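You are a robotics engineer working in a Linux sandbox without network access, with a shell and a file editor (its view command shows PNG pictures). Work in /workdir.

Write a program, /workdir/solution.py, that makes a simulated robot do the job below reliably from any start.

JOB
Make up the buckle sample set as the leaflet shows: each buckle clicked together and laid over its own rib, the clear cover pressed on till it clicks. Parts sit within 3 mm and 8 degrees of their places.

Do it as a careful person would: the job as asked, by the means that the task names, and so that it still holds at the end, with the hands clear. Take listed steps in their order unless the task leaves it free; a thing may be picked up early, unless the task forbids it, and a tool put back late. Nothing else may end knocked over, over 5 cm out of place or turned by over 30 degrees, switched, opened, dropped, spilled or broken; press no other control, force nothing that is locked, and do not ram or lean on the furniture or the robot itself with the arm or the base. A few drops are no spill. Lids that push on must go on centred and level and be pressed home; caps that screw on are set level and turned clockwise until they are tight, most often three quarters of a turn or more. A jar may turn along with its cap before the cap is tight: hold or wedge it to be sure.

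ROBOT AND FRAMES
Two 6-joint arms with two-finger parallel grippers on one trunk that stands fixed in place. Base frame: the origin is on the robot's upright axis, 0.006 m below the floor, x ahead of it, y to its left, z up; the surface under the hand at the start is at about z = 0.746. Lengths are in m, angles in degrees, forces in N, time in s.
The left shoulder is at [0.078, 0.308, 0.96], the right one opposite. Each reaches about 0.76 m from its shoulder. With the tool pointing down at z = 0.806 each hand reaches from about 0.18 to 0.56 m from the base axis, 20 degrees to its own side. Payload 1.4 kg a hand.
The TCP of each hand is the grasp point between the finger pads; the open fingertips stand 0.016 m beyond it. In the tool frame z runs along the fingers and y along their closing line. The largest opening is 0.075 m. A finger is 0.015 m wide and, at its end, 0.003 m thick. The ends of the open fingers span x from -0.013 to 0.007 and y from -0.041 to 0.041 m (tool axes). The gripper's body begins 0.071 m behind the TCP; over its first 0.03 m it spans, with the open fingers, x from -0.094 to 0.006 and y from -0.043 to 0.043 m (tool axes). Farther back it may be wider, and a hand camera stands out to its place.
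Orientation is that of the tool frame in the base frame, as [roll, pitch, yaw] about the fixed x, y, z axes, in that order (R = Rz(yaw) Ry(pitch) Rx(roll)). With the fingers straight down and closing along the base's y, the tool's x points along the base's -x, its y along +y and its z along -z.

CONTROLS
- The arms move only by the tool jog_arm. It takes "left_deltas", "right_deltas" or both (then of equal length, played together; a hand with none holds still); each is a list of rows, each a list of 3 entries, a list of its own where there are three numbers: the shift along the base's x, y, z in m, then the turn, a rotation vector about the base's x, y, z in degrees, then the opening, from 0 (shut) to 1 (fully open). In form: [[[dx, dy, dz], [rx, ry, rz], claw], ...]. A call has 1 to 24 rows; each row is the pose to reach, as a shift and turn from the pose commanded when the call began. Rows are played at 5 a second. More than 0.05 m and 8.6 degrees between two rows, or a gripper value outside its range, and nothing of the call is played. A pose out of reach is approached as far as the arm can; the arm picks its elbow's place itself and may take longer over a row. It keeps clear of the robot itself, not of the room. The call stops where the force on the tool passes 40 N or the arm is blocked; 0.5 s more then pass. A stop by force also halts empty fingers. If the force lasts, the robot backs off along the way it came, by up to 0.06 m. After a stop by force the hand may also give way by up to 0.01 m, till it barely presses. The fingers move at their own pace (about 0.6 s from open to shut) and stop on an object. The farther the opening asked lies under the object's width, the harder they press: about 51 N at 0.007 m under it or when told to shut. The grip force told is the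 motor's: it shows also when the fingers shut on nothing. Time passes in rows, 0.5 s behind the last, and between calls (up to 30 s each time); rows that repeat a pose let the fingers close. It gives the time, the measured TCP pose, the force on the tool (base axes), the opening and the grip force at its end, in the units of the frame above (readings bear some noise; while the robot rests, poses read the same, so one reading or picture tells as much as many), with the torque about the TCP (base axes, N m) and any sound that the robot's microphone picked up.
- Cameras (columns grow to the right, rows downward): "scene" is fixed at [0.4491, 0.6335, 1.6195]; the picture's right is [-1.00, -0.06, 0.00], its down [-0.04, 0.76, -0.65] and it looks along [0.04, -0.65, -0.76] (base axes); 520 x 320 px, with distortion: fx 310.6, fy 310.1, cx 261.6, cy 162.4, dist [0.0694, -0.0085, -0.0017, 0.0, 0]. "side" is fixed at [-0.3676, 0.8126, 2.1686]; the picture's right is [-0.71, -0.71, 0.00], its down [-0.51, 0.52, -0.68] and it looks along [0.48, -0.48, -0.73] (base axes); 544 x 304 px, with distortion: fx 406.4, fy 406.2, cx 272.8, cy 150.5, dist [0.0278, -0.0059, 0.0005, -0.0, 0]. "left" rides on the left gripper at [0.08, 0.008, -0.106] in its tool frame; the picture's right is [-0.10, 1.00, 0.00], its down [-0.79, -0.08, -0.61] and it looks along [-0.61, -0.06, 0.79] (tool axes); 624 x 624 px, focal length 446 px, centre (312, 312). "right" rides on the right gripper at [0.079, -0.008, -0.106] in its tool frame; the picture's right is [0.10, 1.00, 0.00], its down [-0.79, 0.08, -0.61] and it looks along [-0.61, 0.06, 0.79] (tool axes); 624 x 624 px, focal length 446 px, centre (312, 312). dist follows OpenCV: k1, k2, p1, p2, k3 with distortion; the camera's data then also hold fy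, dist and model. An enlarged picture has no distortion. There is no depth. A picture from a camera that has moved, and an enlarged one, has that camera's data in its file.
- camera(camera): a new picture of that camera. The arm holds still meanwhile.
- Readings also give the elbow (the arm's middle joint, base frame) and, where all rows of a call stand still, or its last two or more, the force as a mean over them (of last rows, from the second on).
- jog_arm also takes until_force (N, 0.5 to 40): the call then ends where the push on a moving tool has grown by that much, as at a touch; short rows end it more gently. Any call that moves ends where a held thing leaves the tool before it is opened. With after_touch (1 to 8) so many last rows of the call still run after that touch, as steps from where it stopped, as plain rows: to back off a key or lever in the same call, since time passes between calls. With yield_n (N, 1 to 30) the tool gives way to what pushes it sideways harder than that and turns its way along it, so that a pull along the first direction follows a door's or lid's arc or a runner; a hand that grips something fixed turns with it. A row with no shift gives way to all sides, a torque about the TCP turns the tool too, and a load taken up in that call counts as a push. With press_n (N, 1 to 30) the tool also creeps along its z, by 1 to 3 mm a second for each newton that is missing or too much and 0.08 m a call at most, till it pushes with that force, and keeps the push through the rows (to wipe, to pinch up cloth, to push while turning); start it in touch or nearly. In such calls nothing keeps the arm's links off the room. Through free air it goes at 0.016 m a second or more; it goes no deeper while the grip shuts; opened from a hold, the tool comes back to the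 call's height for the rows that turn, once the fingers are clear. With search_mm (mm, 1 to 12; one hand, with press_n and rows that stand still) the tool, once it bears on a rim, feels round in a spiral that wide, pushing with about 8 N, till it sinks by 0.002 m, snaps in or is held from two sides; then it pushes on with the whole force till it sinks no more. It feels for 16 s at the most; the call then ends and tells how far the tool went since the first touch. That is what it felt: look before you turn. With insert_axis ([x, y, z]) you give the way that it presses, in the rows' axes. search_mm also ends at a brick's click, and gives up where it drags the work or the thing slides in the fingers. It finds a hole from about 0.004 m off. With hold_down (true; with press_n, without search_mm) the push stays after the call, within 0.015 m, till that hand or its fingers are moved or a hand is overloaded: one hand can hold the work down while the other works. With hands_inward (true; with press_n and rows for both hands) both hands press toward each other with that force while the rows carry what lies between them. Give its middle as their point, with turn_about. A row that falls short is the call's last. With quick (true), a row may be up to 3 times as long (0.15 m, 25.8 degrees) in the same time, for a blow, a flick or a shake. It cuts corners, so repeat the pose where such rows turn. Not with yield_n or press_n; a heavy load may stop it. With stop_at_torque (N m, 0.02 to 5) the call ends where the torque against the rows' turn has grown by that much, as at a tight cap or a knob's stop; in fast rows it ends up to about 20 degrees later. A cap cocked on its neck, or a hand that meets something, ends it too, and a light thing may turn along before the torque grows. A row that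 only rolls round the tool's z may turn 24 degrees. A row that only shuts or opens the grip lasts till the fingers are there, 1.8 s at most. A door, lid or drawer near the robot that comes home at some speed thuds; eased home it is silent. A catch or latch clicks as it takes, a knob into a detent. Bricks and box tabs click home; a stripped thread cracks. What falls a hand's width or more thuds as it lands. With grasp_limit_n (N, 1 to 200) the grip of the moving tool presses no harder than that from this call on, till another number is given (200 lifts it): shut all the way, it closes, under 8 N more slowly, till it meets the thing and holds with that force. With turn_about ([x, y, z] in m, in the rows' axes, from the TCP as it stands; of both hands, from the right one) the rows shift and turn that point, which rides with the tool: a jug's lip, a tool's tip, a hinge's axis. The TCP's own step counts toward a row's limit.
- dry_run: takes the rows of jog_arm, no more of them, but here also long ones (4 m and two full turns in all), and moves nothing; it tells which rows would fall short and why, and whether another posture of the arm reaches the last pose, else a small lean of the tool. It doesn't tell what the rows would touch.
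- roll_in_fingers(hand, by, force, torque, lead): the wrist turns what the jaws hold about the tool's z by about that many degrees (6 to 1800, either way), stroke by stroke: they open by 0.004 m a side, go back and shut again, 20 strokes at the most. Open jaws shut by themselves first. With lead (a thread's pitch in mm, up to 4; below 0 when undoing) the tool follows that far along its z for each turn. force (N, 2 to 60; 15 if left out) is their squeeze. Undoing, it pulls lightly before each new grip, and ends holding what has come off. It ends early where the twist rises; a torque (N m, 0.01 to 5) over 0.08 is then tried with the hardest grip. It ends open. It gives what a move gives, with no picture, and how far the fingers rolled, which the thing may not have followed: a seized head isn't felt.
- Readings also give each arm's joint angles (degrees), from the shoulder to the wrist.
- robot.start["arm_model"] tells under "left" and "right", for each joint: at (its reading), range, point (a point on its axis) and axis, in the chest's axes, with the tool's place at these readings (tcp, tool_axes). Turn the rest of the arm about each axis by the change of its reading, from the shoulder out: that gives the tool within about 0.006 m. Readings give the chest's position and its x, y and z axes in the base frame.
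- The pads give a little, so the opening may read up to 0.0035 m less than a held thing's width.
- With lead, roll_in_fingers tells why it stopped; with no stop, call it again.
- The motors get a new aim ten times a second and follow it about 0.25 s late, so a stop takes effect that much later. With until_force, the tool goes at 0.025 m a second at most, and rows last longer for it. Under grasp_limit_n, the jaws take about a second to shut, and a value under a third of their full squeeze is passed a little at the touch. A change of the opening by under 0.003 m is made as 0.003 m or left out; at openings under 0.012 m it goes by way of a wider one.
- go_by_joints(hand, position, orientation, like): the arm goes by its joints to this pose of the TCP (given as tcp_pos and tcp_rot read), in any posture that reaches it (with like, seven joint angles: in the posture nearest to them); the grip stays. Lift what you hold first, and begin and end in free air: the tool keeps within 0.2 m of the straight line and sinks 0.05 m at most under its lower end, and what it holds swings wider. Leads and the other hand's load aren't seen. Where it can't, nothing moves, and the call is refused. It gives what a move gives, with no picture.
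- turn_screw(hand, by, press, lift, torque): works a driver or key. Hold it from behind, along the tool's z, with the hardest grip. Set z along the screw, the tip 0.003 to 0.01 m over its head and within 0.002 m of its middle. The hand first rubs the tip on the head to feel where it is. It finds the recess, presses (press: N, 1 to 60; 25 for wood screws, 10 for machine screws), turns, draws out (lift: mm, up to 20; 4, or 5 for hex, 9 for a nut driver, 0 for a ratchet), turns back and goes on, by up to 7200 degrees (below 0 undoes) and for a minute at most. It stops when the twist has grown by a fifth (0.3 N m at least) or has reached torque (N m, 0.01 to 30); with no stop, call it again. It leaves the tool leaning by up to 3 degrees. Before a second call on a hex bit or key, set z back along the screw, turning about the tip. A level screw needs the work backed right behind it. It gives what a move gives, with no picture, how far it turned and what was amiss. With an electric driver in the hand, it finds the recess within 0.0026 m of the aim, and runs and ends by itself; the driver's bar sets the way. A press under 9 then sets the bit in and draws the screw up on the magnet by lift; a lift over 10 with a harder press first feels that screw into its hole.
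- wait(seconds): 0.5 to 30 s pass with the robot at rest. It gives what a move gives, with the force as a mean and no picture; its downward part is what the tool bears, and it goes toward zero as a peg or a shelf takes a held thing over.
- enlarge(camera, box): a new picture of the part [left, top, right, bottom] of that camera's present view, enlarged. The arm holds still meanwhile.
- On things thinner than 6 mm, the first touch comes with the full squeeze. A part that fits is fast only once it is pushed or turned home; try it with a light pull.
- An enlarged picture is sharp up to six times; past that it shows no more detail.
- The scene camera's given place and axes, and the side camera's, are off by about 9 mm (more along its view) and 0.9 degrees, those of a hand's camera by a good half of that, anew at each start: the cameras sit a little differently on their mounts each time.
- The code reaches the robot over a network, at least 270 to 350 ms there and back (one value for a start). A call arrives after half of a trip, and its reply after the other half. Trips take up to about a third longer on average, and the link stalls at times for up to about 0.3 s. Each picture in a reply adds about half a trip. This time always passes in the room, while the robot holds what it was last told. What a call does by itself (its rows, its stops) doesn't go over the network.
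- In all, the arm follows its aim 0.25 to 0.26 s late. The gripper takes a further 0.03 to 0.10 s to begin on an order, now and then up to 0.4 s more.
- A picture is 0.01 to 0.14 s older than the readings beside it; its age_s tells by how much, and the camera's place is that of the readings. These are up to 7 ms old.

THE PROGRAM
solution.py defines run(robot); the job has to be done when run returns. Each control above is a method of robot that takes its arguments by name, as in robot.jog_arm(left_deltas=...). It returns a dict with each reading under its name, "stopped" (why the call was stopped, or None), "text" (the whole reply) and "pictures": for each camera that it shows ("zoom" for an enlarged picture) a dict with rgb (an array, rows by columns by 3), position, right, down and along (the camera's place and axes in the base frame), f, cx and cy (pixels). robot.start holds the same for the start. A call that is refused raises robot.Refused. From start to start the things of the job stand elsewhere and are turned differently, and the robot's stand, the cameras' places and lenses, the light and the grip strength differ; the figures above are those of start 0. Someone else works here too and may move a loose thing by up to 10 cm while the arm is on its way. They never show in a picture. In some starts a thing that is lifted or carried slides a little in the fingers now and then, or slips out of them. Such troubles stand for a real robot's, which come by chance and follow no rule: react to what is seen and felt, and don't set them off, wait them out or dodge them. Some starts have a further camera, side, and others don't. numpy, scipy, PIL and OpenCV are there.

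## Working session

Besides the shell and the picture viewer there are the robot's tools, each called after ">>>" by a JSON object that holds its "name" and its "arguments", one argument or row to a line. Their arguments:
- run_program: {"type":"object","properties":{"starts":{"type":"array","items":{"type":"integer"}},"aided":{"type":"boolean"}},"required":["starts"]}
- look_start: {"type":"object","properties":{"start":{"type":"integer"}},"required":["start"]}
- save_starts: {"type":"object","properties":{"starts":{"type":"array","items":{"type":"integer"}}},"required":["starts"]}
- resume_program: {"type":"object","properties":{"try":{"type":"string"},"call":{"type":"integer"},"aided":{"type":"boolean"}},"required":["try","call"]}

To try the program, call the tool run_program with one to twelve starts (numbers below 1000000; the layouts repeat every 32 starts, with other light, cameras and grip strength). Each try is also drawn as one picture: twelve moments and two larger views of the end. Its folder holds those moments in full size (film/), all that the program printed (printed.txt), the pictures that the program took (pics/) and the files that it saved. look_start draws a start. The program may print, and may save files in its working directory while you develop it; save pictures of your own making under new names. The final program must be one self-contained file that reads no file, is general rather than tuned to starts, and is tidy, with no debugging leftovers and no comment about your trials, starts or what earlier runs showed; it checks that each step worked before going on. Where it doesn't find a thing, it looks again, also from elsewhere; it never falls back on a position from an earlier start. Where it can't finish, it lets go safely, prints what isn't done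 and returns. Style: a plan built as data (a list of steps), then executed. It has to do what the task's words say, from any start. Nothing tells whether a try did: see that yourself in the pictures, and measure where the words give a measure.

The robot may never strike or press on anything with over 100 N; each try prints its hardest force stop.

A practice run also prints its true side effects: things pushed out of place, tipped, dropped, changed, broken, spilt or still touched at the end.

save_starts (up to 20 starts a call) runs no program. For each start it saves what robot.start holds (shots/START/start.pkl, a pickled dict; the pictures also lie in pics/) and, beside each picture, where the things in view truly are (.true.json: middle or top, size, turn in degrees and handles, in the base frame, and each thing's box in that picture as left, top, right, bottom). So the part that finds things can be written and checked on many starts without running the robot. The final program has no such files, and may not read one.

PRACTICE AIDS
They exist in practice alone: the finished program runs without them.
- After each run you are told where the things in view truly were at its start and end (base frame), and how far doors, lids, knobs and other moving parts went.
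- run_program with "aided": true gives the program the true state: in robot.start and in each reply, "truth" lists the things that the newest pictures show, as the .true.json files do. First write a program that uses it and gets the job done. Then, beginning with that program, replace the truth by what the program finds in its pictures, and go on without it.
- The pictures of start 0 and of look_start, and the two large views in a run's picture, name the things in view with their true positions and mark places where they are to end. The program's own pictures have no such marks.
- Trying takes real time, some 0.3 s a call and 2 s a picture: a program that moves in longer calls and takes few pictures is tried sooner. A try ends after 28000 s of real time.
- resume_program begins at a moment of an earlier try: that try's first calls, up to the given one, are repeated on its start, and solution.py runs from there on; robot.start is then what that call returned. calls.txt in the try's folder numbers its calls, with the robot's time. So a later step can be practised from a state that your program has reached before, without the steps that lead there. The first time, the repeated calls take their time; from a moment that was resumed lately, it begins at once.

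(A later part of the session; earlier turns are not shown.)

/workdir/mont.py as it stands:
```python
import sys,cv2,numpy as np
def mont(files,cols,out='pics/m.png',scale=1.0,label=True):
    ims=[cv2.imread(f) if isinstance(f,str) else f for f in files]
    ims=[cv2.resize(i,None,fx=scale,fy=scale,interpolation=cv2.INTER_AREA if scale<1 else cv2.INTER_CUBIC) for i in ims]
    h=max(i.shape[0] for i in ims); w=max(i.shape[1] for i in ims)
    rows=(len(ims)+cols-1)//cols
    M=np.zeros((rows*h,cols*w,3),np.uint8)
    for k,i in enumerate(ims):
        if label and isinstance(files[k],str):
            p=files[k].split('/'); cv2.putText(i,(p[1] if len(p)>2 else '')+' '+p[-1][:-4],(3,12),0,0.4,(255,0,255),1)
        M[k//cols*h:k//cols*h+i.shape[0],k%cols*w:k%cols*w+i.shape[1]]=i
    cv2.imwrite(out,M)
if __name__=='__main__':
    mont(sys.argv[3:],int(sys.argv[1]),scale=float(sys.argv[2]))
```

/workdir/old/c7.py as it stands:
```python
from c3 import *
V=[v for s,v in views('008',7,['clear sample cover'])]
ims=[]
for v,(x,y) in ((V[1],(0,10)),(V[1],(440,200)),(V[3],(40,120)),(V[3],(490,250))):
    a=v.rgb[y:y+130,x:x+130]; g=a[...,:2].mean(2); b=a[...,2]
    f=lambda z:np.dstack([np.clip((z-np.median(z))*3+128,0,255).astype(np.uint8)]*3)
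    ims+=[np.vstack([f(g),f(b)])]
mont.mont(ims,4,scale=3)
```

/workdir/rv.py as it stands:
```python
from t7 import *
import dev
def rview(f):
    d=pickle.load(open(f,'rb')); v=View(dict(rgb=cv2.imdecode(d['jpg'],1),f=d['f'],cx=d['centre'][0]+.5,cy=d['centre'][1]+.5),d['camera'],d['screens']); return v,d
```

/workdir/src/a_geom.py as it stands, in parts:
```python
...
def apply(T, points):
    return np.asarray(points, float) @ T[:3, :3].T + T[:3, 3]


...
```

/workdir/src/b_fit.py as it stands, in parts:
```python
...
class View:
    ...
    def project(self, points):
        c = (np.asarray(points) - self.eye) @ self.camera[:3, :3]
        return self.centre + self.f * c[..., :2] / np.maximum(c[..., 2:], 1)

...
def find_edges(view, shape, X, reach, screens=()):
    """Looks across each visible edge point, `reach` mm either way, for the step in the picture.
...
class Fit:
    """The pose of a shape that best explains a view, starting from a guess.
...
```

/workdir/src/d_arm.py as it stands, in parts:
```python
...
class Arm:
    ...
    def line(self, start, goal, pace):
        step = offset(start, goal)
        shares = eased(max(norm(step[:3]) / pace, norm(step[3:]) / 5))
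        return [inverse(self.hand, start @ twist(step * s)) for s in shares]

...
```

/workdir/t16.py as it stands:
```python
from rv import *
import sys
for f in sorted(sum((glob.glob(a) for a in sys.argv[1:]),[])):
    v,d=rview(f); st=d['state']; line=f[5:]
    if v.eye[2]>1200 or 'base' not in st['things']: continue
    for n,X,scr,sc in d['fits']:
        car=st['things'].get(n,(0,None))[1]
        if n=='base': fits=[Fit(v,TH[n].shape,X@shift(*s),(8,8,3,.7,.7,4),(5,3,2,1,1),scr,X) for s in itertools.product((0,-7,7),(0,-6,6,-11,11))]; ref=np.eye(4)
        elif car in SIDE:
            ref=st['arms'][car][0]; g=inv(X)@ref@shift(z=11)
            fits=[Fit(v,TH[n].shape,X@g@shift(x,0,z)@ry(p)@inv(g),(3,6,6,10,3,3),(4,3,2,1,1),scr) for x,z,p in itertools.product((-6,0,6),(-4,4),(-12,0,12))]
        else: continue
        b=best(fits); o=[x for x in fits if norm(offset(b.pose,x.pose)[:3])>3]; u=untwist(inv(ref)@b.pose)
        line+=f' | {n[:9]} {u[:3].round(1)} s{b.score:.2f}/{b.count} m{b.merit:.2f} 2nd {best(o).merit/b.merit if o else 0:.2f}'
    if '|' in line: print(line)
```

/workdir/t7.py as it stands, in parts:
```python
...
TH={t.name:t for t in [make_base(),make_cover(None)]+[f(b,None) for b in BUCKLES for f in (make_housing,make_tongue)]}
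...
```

```bash
cd /workdir && python3 t16.py 'runs/025_start12/v032.pkl' 'runs/025_start12/v038.pkl' 'runs/025_start12/v043.pkl' 'runs/025_start12/v04[89].pkl' 'runs/025_start12/v05[067].pkl' 'runs/025_start12/v07[015].pkl'; grep -E "land|take|watch" runs/025_start7/printed.txt | cut -c1-170 | head -70
```

```text
025_start12/v032.pkl | red housi [27.4 -0.1 21.7] s1.00/132 m0.69 2nd 0.49 | base [362.2   2.  733.9] s0.99/175 m0.49 2nd 0.66
025_start12/v038.pkl | green hou [31.4 -0.3 21.3] s1.00/154 m0.50 2nd 0.64 | base [359.4   3.2 734.2] s1.00/137 m0.57 2nd 0.45
025_start12/v043.pkl | black hou [38.4  0.1 16.4] s1.00/179 m0.50 2nd 0.72 | base [354.6   6.9 734.4] s0.97/93 m0.48 2nd 0.55
025_start12/v048.pkl | red tongu [-16.6  -0.   19.8] s0.95/111 m0.64 2nd 0.76 | base [355.   10.7 737.2] s1.00/108 m0.51 2nd 0.41
025_start12/v049.pkl | red tongu [-16.5  -0.   19.9] s0.98/103 m0.63 2nd 0.75 | base [355.5  11.4 737.3] s0.97/113 m0.50 2nd 0.44
025_start12/v050.pkl | red tongu [-16.4  -0.   19.4] s0.89/126 m0.63 2nd 0.90 | base [354.9  10.8 737.5] s1.00/96 m0.48 2nd 0.43
025_start12/v056.pkl | green ton [-16.8  -0.1  16.7] s0.95/138 m0.46 2nd 0.79 | base [357.2   7.6 736.6] s1.00/163 m0.61 2nd 0.54
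025_start12/v057.pkl | green ton [-16.8   0.   17. ] s0.97/132 m0.45 2nd 0.77 | base [357.4   8.1 736.7] s1.00/184 m0.64 2nd 0.55
025_start12/v070.pkl | black ton [-16.1  -0.1  12.1] s0.85/196 m0.45 2nd 0.90 | base [356.5   6.7 736.6] s0.98/88 m0.47 2nd 0.40
025_start12/v071.pkl | black ton [-16.1  -0.1  12. ] s0.87/193 m0.46 2nd 0.88 | base [358.5   4.7 736.7] s0.99/85 m0.46 2nd 0.41
025_start12/v075.pkl | black ton [-16.   -0.1  11.8] s0.80/214 m0.44 2nd 0.96 | base [364.   -1.5 736.8] s0.98/84 m0.45 2nd 0.42
[ 44  104]   land [-1.74 -1.23 -1.18] [0.32 0.43 0.08] F [-0.1 -0.4  0.1]
[ 45  106]   take width 31.3 31.3
[ 59  142]   take width 75.0 34
[ 69  172]   land [-0.67  0.3   1.05] [ 0.14  0.29 -0.24] F [ 1.1 -0.4 -0.3]
[ 70  174]   take width 33.1 34
[ 73  180]   watch v033 red housing:1.00/131 base:0.92/166 seat[-1.37  9.6  24.12  2.02  0.99 -0.22] B [ 360.     2.4    0.6 -129.5    0.9]
[ 75  184]   watch v034 red housing:1.00/131 base:0.92/172 seat[-0.96  6.26 25.39  1.43  1.04 -0.2 ] B [ 360.3    2.2    0.2 -129.4    0.9]
[ 80  194]   watch v035 red housing:1.00/131 base:0.93/166 seat[-0.42  5.44 20.94  1.03  1.14  0.25] B [ 359.9    2.4   -0.3 -129.5    1. ]
[ 82  198]   watch v036 red housing:1.00/131 base:1.00/199 seat[ 0.62 -2.66 10.72 -1.05  1.02  0.15] B [ 360.9    1.5   -4.  -129.5    1. ]
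[ 84  201]   watch v037 red housing:1.00/131 base:1.00/185 seat[ 0.42  0.46 17.22 -0.21  1.11  0.17] B [ 361.2    2.    -3.  -129.5    0.9]
[ 86  204]   watch v038 red housing:1.00/131 base:0.99/181 seat[-0.4   2.27 16.71  0.23  1.18 -0.38] B [ 361.7    1.3   -3.1 -129.5    0.9]
[ 91  214]   watch v039 red housing:1.00/131 base:0.99/173 seat[-0.    2.58 14.98  0.3   1.2   0.03] B [ 361.6    1.7   -3.1 -129.5    0.8]
[ 93  218]   watch v040 red housing:0.84/131 base:0.99/175 seat[-0.67  0.23  3.45 -1.43  0.85 -0.73] B [ 359.     3.    -3.6 -128.8    0.8]
[102  238]   land [-0.18  0.58  0.38] [ 0.41  0.07 -0.03] F [ 0.6 -0.7 -0.7]
[103  240]   take width 40.2 41
[113  269]   take width 75.0 41
[124  300]   land [-3.53  3.81 -1.45] [ 0.88  0.1  -0.44] F [ 1.2 -0.9  0.4]
[125  302]   take width 40.2 41
[127  307]   watch v045 green housing:1.00/134 base:0.99/93 seat[-2.82  3.61 23.71  1.3   0.62 -0.46] B [ 360.8    0.9   -2.5 -128.4    0.7]
[130  312]   watch v046 green housing:1.00/134 base:1.00/93 seat[ 0.57  6.27 23.81  1.9  -0.29 -0.29] B [ 361.2    0.7   -1.9 -128.4    0.7]
[132  316]   watch v047 green housing:0.80/135 base:0.78/108 seat[ 0.08 -0.64  1.12 -1.05 -0.13  0.1 ] B [ 357.5    3.4   -2.3 -128.8    0.7]
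[140  336]   land [0.57 2.26 0.38] [-0.48  0.09 -0.25] F [ 0.6 -0.3  0.4]
[141  338]   take width 48.4 49
[143  343]   watch v050 black housing:0.99/183 base:0.99/72 seat[ 0.67  4.64 27.21  0.28 -0.42  1.76] B [ 357.2    3.9   -1.8 -129.2    0.7]
[154  368]   watch v051 black housing:0.99/183 base:0.98/91 seat[ 0.35  1.65 22.54 -0.03 -1.29  0.04] B [ 358.4    2.7   -1.6 -129.2    0.7]
[158  375]   watch v052 black housing:0.99/183 base:0.99/72 seat[ 0.12  3.87 20.97  0.33 -1.34  0.54] B [ 357.9    2.8   -1.6 -129.2    0.7]
[179  423]   land [-0.45  2.02 -0.44] [ 0.16  0.41 -0.33] F [ 0.5 -2.9 -1. ]
[180  425]   take width 48.1 49
[182  429]   watch v054 black housing:1.00/181 base:1.00/81 seat[-2.86  1.   21.67  1.19 -0.01  0.31] B [ 357.7    2.7   -1.6 -129.2    0.6]
[186  437]   watch v055 black housing:0.99/181 base:0.99/68 seat[ 1.07  3.41 20.73  1.63 -1.15 -0.03] B [ 357.9    3.1   -1.6 -129.2    0.6]
[188  442]   watch v056 black housing:0.81/181 base:0.99/72 seat[ 0.37 -0.71  3.34 -1.18 -0.7   0.75] B [ 354.2    7.5   -2.2 -130.     0.7]
[199  470]   land [-1.1   0.41  1.08] [-0.21  0.26  0.04] F [1.  0.  0.1]
[200  472]   take width 33.1 34
[203  480]   watch v059 red tongue:1.00/101 base:0.90/112 seat[-2.19 -2.41 14.07  0.67  0.83 -0.52] B [ 357.5    7.8   -1.9 -129.8    0.7]
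[214  503]   watch v060 red tongue:1.00/98 base:0.92/115 seat[-6.04  0.22 13.2   1.32  1.38 -0.22] B [ 357.4    7.6   -1.8 -129.6    0.7]
[216  506]   watch v061 red tongue:0.91/116 base:0.89/101 seat[-2.16  0.28  4.08  2.15  0.11 -0.24] B [ 357.2    7.3   -1.7 -129.6    0.7]
[218  510]   watch v062 red tongue:0.93/115 base:0.90/105 seat[-2.25 -0.19  5.02  1.8   0.27 -0.19] B [ 357.9    7.9   -1.6 -129.7    0.7]
[229  531]   watch v063 red tongue:0.91/117 base:0.91/103 seat[-2.4   0.1   4.64  1.96  0.13 -0.32] B [ 357.5    7.8   -1.6 -129.6    0.7]
[240  553]   watch v064 red tongue:0.92/116 base:0.92/104 seat[-2.29 -0.02  4.69  2.    0.02 -0.19] B [ 357.4    7.6   -1.6 -129.6    0.7]
[251  574]   watch v065 red tongue:0.92/117 base:0.91/105 seat[-2.23  0.01  4.5   1.95  0.04  0.04] B [ 357.4    7.7   -1.5 -129.6    0.7]
[262  596]   watch v066 red tongue:0.92/118 base:0.91/103 seat[-1.38 -2.48  4.55  1.44  0.06  0.67] B [ 358.8    7.1   -1.4 -130.2    0.7]
[268  609]   watch v067 red tongue:0.90/121 base:0.92/103 seat[-1.31 -1.19  3.3   1.59  0.16  0.9 ] B [ 359.3    6.9   -1.2 -130.7    0.7]
[279  633]   land [-1.87  0.57  1.39] [-0.06 -0.21 -0.35] F [-0.6 -0.3  0.2]
[280  635]   take width 33.0 34
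[282  638]   watch v070 red tongue:1.00/93 base:1.00/114 seat[-3.78 -1.05 13.73  0.07  1.11 -0.77] B [ 358.3    7.6    2.1 -130.9    0.5]
[285  644]   watch v071 red tongue:1.00/97 base:1.00/117 seat[-6.74  0.16 13.48  0.01  1.98 -0.1 ] B [ 357.8    7.6    2.4 -130.9    0.4]
[287  647]   watch v072 red tongue:1.00/92 base:1.00/115 seat[-4.65 -0.05 13.43  0.49  1.51 -0.19] B [ 358.     7.9    2.3 -131.     0.4]
[290  652]   watch v073 red tongue:1.00/95 base:1.00/118 seat[-6.16 -0.17 13.57  0.11  1.87 -0.11] B [ 357.9    7.7    2.5 -131.     0.4]
[292  655]   watch v074 red tongue:0.89/118 base:1.00/100 seat[-1.65 -0.01  3.03  1.13  0.42 -0.24] B [ 357.6    7.5    2.3 -130.9    0.4]
[301  679]   land [-3.64 -0.93 -0.95] [-0.1   0.29 -0.1 ] F [ 2.6  1.8 -1.4]
[312  703]   land [-0.48  0.55  3.69] [ 0.09 -0.05 -0.07] F [-0.1 -0.7  2. ]
[317  715]   take width 74.7 41
[325  734]   land [-0.89  0.2  -1.44] [-0.09 -0.11 -0.03] F [ 1.2  0.7 -0.8]
[326  736]   take width 40.2 41
[336  762]   land [0.94 0.05 1.05] [-0.04 -0.34  0.03] F [-0.6  0.4 -0.5]
[337  764]   take width 40.0 41
[339  768]   watch v082 green tongue:0.95/133 base:1.00/172 seat[-6.01 -0.03 12.31  0.52  1.12 -0.98] B [ 361.     6.3    1.6 -132.6    0.5]
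[341  772]   watch v083 green tongue:0.81/162 base:1.00/136 seat[-0.66  0.04  1.24  0.82 -0.46 -0.94] B [ 360.3    5.9    1.4 -132.5    0.4]
[352  799]   land [-1.71 -1.47  0.57] [-0.23 -0.02  0.28] F [-0.7 -0.9 -0.1]
[363  824]   land [1.38 1.23 3.81] [ 0.08 -0.39 -0.09] F [1.9 1.1 2.3]
[374  850]   land [-2.16  1.41 -0.77] [-0.19  0.29  0.04] F [ 2.3  0.  -1. ]
[375  852]   take width 48.1 49
[378  862]   watch v089 black tongue:0.87/142 base:1.00/105 seat[-6.    2.92  0.85 -2.84  2.49  0.67] B [ 362.2    4.9    1.9 -132.4    0.5]
[384  876]   watch v090 black tongue:1.00/111 base:1.00/133 seat[-5.94 -2.09 18.76  1.86  3.13 -0.29] B [ 362.1    4.6    2.  -132.4    0.4]
[389  888]   watch v091 black tongue:0.86/145 base:0.99/97 seat[-3.6  -5.89 13.48 -0.38  2.07  0.36] B [ 362.1    5.     1.8 -132.4    0.4]
[393  898]   watch v092 black tongue:0.91/95 base:0.86/153 seat[-7.94  7.58 11.77 -8.86  3.21 -0.74] B [ 363.7    4.     1.7 -131.7    0.3]
[397  907]   watch v093 black tongue:0.88/92 base:0.79/121 seat[-5.81 -0.13 10.38  1.6   3.14  1.27] B [ 363.6    4.     2.1 -131.7    0.3]
[400  914]   watch v094 black tongue:0.75/107 base:1.00/74 seat[-2.   -6.9   2.11 -4.78  1.79  1.16] B [ 363.1    4.     2.3 -131.5    0.2]
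[402  918]   watch v095 black tongue:0.92/88 base:0.81/114 seat[-5.46 -9.62 11.87 -2.85  2.89  1.09] B [ 363.4    4.     2.2 -131.6    0.2]
[406  924]   watch v096 black tongue:0.90/88 base:0.85/121 seat[-6.33 -0.73 10.2   0.6   2.04 -0.44] B [ 363.8    3.9    2.2 -131.7    0.1]
```

```bash
cd /workdir && cat miss.py c6.py c7.py | cut -c1-260; python3 miss.py 5 runs/025_start12/v068.pkl runs/025_start12/v075.pkl
```

```text
from rv import *
import sys
ims=[]; k=float(sys.argv[1])
for f in sys.argv[2:]:
    v,d=rview(f); img=cv2.resize((255*(v.rgb[...,::-1]/255)**.8).astype(np.uint8),None,fx=k,fy=k,interpolation=cv2.INTER_CUBIC)
    for n,X,scr,sc in d['fits']:
        if sc<.35 or n=='?': continue
        S=TH[n].shape; X=Fit(v,S,X,(8,8,3,.7,.7,4) if n=='base' else (8,8,8,5,5,5),(3,2,1,1),scr).pose; P,o,dd,c,s,ol=find_edges(v,S,X,2.0,scr)
        hit=(np.abs(dd)<np.maximum(.5,.9/s))&(c>.025*(1+3*S.hue.any()*ol)); print(f,n,hit.mean().round(2),hit[ol].mean().round(2),np.percentile(c[ol],[10,50,90]))
        for p,q,h in zip(v.project(apply(X,P)),v.project(apply(X,P+o*dd[:,None])),hit):
            cv2.circle(img,tuple(int(a) for a in (p+.5)*k),1,(0,255,0) if h else (255,0,255),-1)
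            if not h: cv2.line(img,tuple(int(a) for a in (p+.5)*k),tuple(int(a) for a in (q+.5)*k),(255,0,0))
    ims.append(img[:int(img.shape[0]*.8)])
mont.mont(ims,2 if k>1 else 3)
from c3 import *
import c4,inspect
TONE=dict(red=(-0.3,1,0),green=(1,-0.3,0),black=(0.5,0.5,-0.3))
DIM=dict(red=(25,12,40),green=(32,13,44),black=(40,15,49))
def housing(c,W,H,L,a,b,d,ca,cb,s0,s1,sw,r=0.6):
    S=Shape(1.2); t=TONE[c]; e=W/2; n=e-d
    side=[(e,0),(e,a),(n+.7,a+ca-.5),(n,a+ca+1.5),(n,b-cb-1.5),(n+.9,b-cb+.7),(e,b),(e,L)]
    out=side+mirrored(side)
    S.rim(out,H,1,t,r); S.rim(out,0,-1,t,r); S.posts(rect(-e,e,0,L),0,H,t,r)
    S.rim(rect(-sw/2,sw/2,L-s0,L-s1)[::-1],H,1,t,0.3,1)
    S.solids=[prism(p+mirrored(p),0,H) for p in (side[:3],[(n,a),(n,b)],side[5:7]+[(e,L-s0)],[(e,L-s1),(e,L)])]+[prism(rect(s*sw/2,s*e,b,L),0,H) for s in (1,-1)]
    return S
def tongue(c,W,H,L,B,zp,po,pi,bo,by,ky,kx,to,ti,m,my,w0,w1,r=0.8):
    S=Shape(1.2); t=TONE[c]; e=W/2
    S.box(rect(-e,e,-B,0),0,H,t,r); S.rim(rect(-e+4,e-4,-B+w0,-w1)[::-1],H,1,t,0.5,1)
    pr=[(e-po,0),(e-po,by),(e-bo,by),(e-kx,ky),(e-to,L-.7),(e-ti,L-1),(e-pi,by),(e-pi,0)]
    mid=[(m,0),(m,L-my),(1,L)]; mid+=mirrored(mid)
    S.solids=[prism(rect(-e,e,-B,0),0,H)]
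    for p in (pr,mirrored(pr),mid):
        S.rim(p,H-zp,1,t,0.2,closed=False); S.rim(p,zp,-1,t,0.2,closed=False)
    for p in (pr[2:7],rect(e-pi,e-po,-1,by+1)): S.solids+=[prism(p,zp,H-zp),prism(mirrored(p),zp,H-zp)]
    S.solids.append(prism(mid,zp,H-zp))
    return S
def cover(cx=99.5,cy=51.5,h=32,r=2,kx=23,ky=7,k0=32,k1=47,kr=1.5,ox=0,oy=0):
    S=Shape(3); S.box(rect(-cx,cx,-cy,cy),0,h,(0.3,0.3,-1),r)
    return S if S.solids.append(prism(rect(-cx,cx,-cy,cy),0,h)) else S
def knob(kx=23,ky=7,k0=32,k1=47,kr=1.5,ox=0,oy=0):
    S=Shape(1); R=rect(-kx+ox,kx+ox,-ky+oy,ky+oy); S.box(R,k0,k1,(1,0,-0.3),kr); S.solids=[prism(R,k0,k1)]; return S
def init(v,S,X):
    return max((Fit(v,S,X@shift(a,b),(20,20,8,3,3,5),(12,8,5,3,2,1),prior=X) for a in (-12,0,12) for b in (-12,0,12)),key=lambda f:f.score)
if __name__=='__main__':
  items=[]
  bp=dict(zf=4,dx=95.75,dy=47.7,zd=11.6,r=0,z0=21.6,z1=22.6,z2=24.7,t=4.7,x0=-69.1,x1=-8.6,x2=60.45,y0=27.95,y1=31.95,y2=36.95,cut=.7,rr=.1)
  B=c4.base(**bp)
  for st in (1,3):
    for s,v in views('005',st,['base']):
        X=truepose(s['truth']['grey sample base']); F=init(v,B,X)
        if F.score>0.85: items.append([v,F.pose,(),{},X])
  bp=calibrate(c4.base,bp,items,[k for k in bp if k not in('zf','r','rr')],reach=(1,1)); print(len(items))
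  for x0 in (bp['x0'],bp['x1'],bp['x2']):
    A=[];b=[]
    for v,X,*_ in items:
        c=c4.ink(v,X,x0,-39.7,bp['zd'])
        if c is None: continue
        c,k=c; d=c-apply(inv(X),v.eye); d=d/d[2]; A+=[[1,0,-d[0]],[0,1,-d[1]]]; b+=list(c[:2])
    x=np.linalg.lstsq(A,b,rcond=None)[0]; r=(np.array(A)@x-b).reshape(-1,2); print(x,r.std(0),np.median(np.abs(r),0),np.abs(r).max(0),len(r))
  ims=[]
  for kind in ('housing','tongue'):
    for c,(w,H,L) in DIM.items():
        name=f'{c} buckle {kind}'; k=(L-40)/9
        if kind=='housing': f=housing; p=dict(W=w+9,H=H,L=L,a=7.8+2.7*k,b=L-14.8,d=6,ca=3+1.2*k,cb=4+1.3*k,s0=11.1,s1=4.5,sw=w+1,r=.6)
        else: f=tongue; p=dict(W=w+9,H=H,L=L-15.6,B=25.6,zp=2.5,po=3.4,pi=6.4,bo=1.1,by=9+3*k,ky=14.4+5*k,kx=1.45,to=5.2,ti=7.2,m=2.5,my=4,w0=4.7,w1=6.4,r=.8)
        items=[]
        for s,v in views('008',7,[name]):
            X=truepose(s['truth'][name])@shift(y=-L/2 if kind=='housing' else 25.6-(L+10)/2); F=init(v,f(c,**p),X)
            if F.score>.5: items.append([v,F.pose,(),dict(c=c),X])
        print(name,len(items)); p=calibrate(f,p,items,[k for k in p if k not in ('W',)],reach=(1.5,.7),sp=(15,15,10,3,3,4)); ims.append(draw(items[0][0],f(c,**p),items[0][1]))
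  items=[]
  for s,v in views('008',7,['clear sample cover','full clear sample cover']):
    if v.f>1000: continue
    X=truepose(s['truth']['clear sample cover']); items.append([v,init(v,cover(),X).pose,(),{},X])
  p=calibrate(cover,dict(cy=51.5,h=32,r=2),items,['cy','h','r'],reach=(3,1),rounds=10,sp=(15,15,10,3,3,4))
  it2=[[v,X,(),{},X] for v,X,*_ in items]
  p2=calibrate(knob,dict(kx=23,ky=7,k0=32,k1=47,kr=1.5,ox=0,oy=0),it2,['kx','ky','k0','k1','kr','ox','oy'],reach=(4,1),rounds=10,sp=[.002]*6)
  for i in (0,2): ims.append(draw(items[i][0],knob(**p2),items[i][1],img=draw(items[i][0],cover(**p),items[i][1])))
  mont.mont(ims,4,scale=0.75)
from rv import *
def base(fx=102,fy=54,zf=4,th=.3,fr=.5,dx=95.75,dy=47.7,zd=11.6,dr=0,hue=0,rz_=0,ry_=0,rt=2.37,rw=.35,rr=.1):
    shape, tone = Shape(2.5,np.array((.5,.5,-1))*hue), (0.15, 0.15, -1)
    flange, deck = rect(-fx, fx, -fy, fy), rect(-dx, dx, -dy, dy)
    shape.rim(flange, zf, 1, tone, fr); shape.rim(flange, zf-th, -1, tone)
    shape.rim(deck, zd, 1, tone, dr, inner=2)
    shape.solids = [prism(flange, zf-th, zf), prism(deck, zf-th, zd)]
    shape.spacing = 1.5
    for b in BUCKLES:
        x, y, _ = apply(b.seat, [0, b.slot_y+ry_, 0])
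        rib = rect(x - b.strap / 2 + rw, x + b.strap / 2 - rw, y - rt, y + rt)
        shape.rim(rib, DECK + b.rib_height+rz_, 1, tone, rr, inner=2)
        shape.solids.append(prism(rib, DECK - 1, DECK + b.rib_height+rz_))
    return shape
if __name__=='__main__':
  items=[]
  for f in sorted(glob.glob('runs/02[34]*/v*.pkl')):
    v,d=rview(f)
    if v.eye[2]>1200 or ('024' in f and int(f[-7:-4])%3): continue
    for n,X,scr,sc in d['fits']:
        if n=='base' and sc>.75: items.append([v,X,scr,{},X])
  print(len(items))
  for hue in (1,2):
    for it in items: it[3]=dict(hue=hue)
    p=dict(fy=54,zf=3.6,th=1.5,fr=0,dx=95.75,dy=47.7,dr=0,rz_=0,ry_=0,rt=2.37,rw=.35,rr=0)
    p=calibrate(base,p,items,[k for k in p if k not in("fr","dr","rr")],rounds=10,reach=(1.5,1))
runs/025_start12/v068.pkl black tongue 0.85 0.84 [0.37 0.71 0.79]
runs/025_start12/v075.pkl black tongue 0.85 0.83 [0.17 0.4  0.56]
runs/025_start12/v075.pkl base 0.98 0.98 [0.88 1.02 1.08]
```

View /workdir/pics/m.png

```text
read_image /workdir/pics/m.png failed: ret.returncode=1, ret.stderr=b'convert: the picture is 6240x2496 pixels; each side may be at most 4096\n'
```

```bash
cd /workdir && cat > crop.py <<'E'
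from rv import *
import sys
def crop(v,S,X,scr,size=700,gamma=.6,dots=True):
    P,o,dd,c,s,ol=find_edges(v,S,X,2.0,scr); allp=v.project(apply(X,S.rows[:,:3])); lo,hi=allp.min(0)-12,allp.max(0)+12; k=size/(hi-lo).max()
    img=cv2.warpAffine((255*(np.clip(v.rgb[...,::-1],0,255)/255)**gamma).astype(np.uint8),np.array([[k,0,-lo[0]*k],[0,k,-lo[1]*k]]),(size,size),flags=cv2.INTER_CUBIC)
    hit=(np.abs(dd)<np.maximum(.5,.9/s))&(c>.025*(1+3*S.hue.any()*ol))
    for p,q,h in zip(v.project(apply(X,P)),v.project(apply(X,P+o*dd[:,None])),hit):
        if dots: cv2.circle(img,tuple(int(a) for a in (p-lo)*k),1,(0,255,0) if h else (255,0,255),-1)
        if dots and not h: cv2.line(img,tuple(int(a) for a in (p-lo)*k),tuple(int(a) for a in (q-lo)*k),(255,0,0))
    return img
if __name__=='__main__':
    ims=[]
    for f in sorted(sum((glob.glob(a) for a in sys.argv[2:]),[])):
        v,d=rview(f)
        for n,X,scr,sc in d['fits']:
            if sys.argv[1] in n:
                F=Fit(v,TH[n].shape,X,(8,8,8,5,5,5),(3,2,1,1),scr); ims.append(crop(v,TH[n].shape,F.pose,scr)); cv2.putText(ims[-1],f'{f[5:]} {n} {F.score:.2f}',(3,15),0,.5,(255,0,0))
    mont.mont(ims,3 if len(ims)>4 else 2)
E
python3 crop.py tongue runs/025_start12/v047.pkl runs/025_start12/v055.pkl runs/025_start12/v068.pkl runs/025_start12/v075.pkl runs/025_start12/v063.pkl runs/025_start12/v050.pkl; sed -n '/^def calibrate/,$p' dev.py
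```

```text
def calibrate(build,p,items,free,rounds=6,reach=(2,1),sp=(30,30,30,8,8,20),wp=0.3):
    """items: [view,X,screens,kwargs,prior]; joint Gauss-Newton over shape parameters and poses"""
    from scipy.spatial import cKDTree
    p=dict(p); Wp=np.diag(0.02/np.square(np.array(sp,float)))
    for it in range(rounds):
        cache={}
        def get(kw):
            key=str(kw)
            if key not in cache:
                S=build(**p,**kw); dS=[]
                for n in free:
                    for e in (0.003,-0.003):
                        S2=build(**{**p,n:p[n]+e},**kw)
                        if len(S2.rows)==len(S.rows): break
                    dS.append((S2.rows-S.rows)/e if len(S2.rows)==len(S.rows) else 0*S.rows)
                cache[key]=S,dS
            return cache[key]
        H=np.eye(len(free))*wp; g=np.zeros(len(free)); sc=[];rs=[];back=[]
        for item in items:
            v,X,scr,kw,pr=item; S,dS=get(kw)
            e=find_edges(v,S,X,reach[0] if it<rounds/2 else reach[-1],scr)
            if e is None: continue
            P,o,d,c,s,ol=e; keep=S.seen_from(v,X,scr)[5]; sc.append(np.mean((np.abs(d)<np.maximum(.45,.9/s))&(c>.025)))
            A=np.hstack([o,np.radians(np.cross(P,o))]); bul=(o*(S.rows[keep,6:9]+S.rows[keep,9:12])).sum(1); ry_=P-apply(inv(X),v.eye); bul=np.where((ry_*S.rows[keep,6:9]).sum(1)*(ry_*S.rows[keep,9:12]).sum(1)>0,1+.3*bul,bul)
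            Bm=np.stack([(D[keep,:3]*o).sum(1)+D[keep,15]*(1-bul) for D in dS],1)
            w=np.minimum(c/0.06,1)**2/(1+(d/(1.0 if it<rounds/2 else 0.3))**2)**2; J=np.hstack([A,Bm]); M=J.T@(J*w[:,None]); r=J.T@(w*d); M[:6,:6]+=Wp; r[:6]+=Wp@offset(X,pr)
            K=M[6:,:6]@inv(M[:6,:6]); H+=M[6:,6:]-K@M[:6,6:]; g+=r[6:]-K@r[:6]; rs.append(np.median(np.abs(d))); back.append((item,M,r))
        x=np.linalg.solve(H,g)
        for item,M,r in back: item[1]=item[1]@twist(np.linalg.solve(M[:6,:6],r[:6]-M[:6,6:]@x))
        for n,a in zip(free,x): p[n]=round(float(p[n]+a),2)
    print(', '.join(f'{n}={p[n]}' for n in free)); print('  score',np.sort(sc)[:8],'med',np.median(sc).round(2),'res',np.median(rs).round(3))
    return p
def read(r,h): return pose(Rotation.from_euler('xyz',r[h+'_tcp_rot'],degrees=True).as_matrix(),np.array(r[h+'_tcp_pos'])*1000)
```

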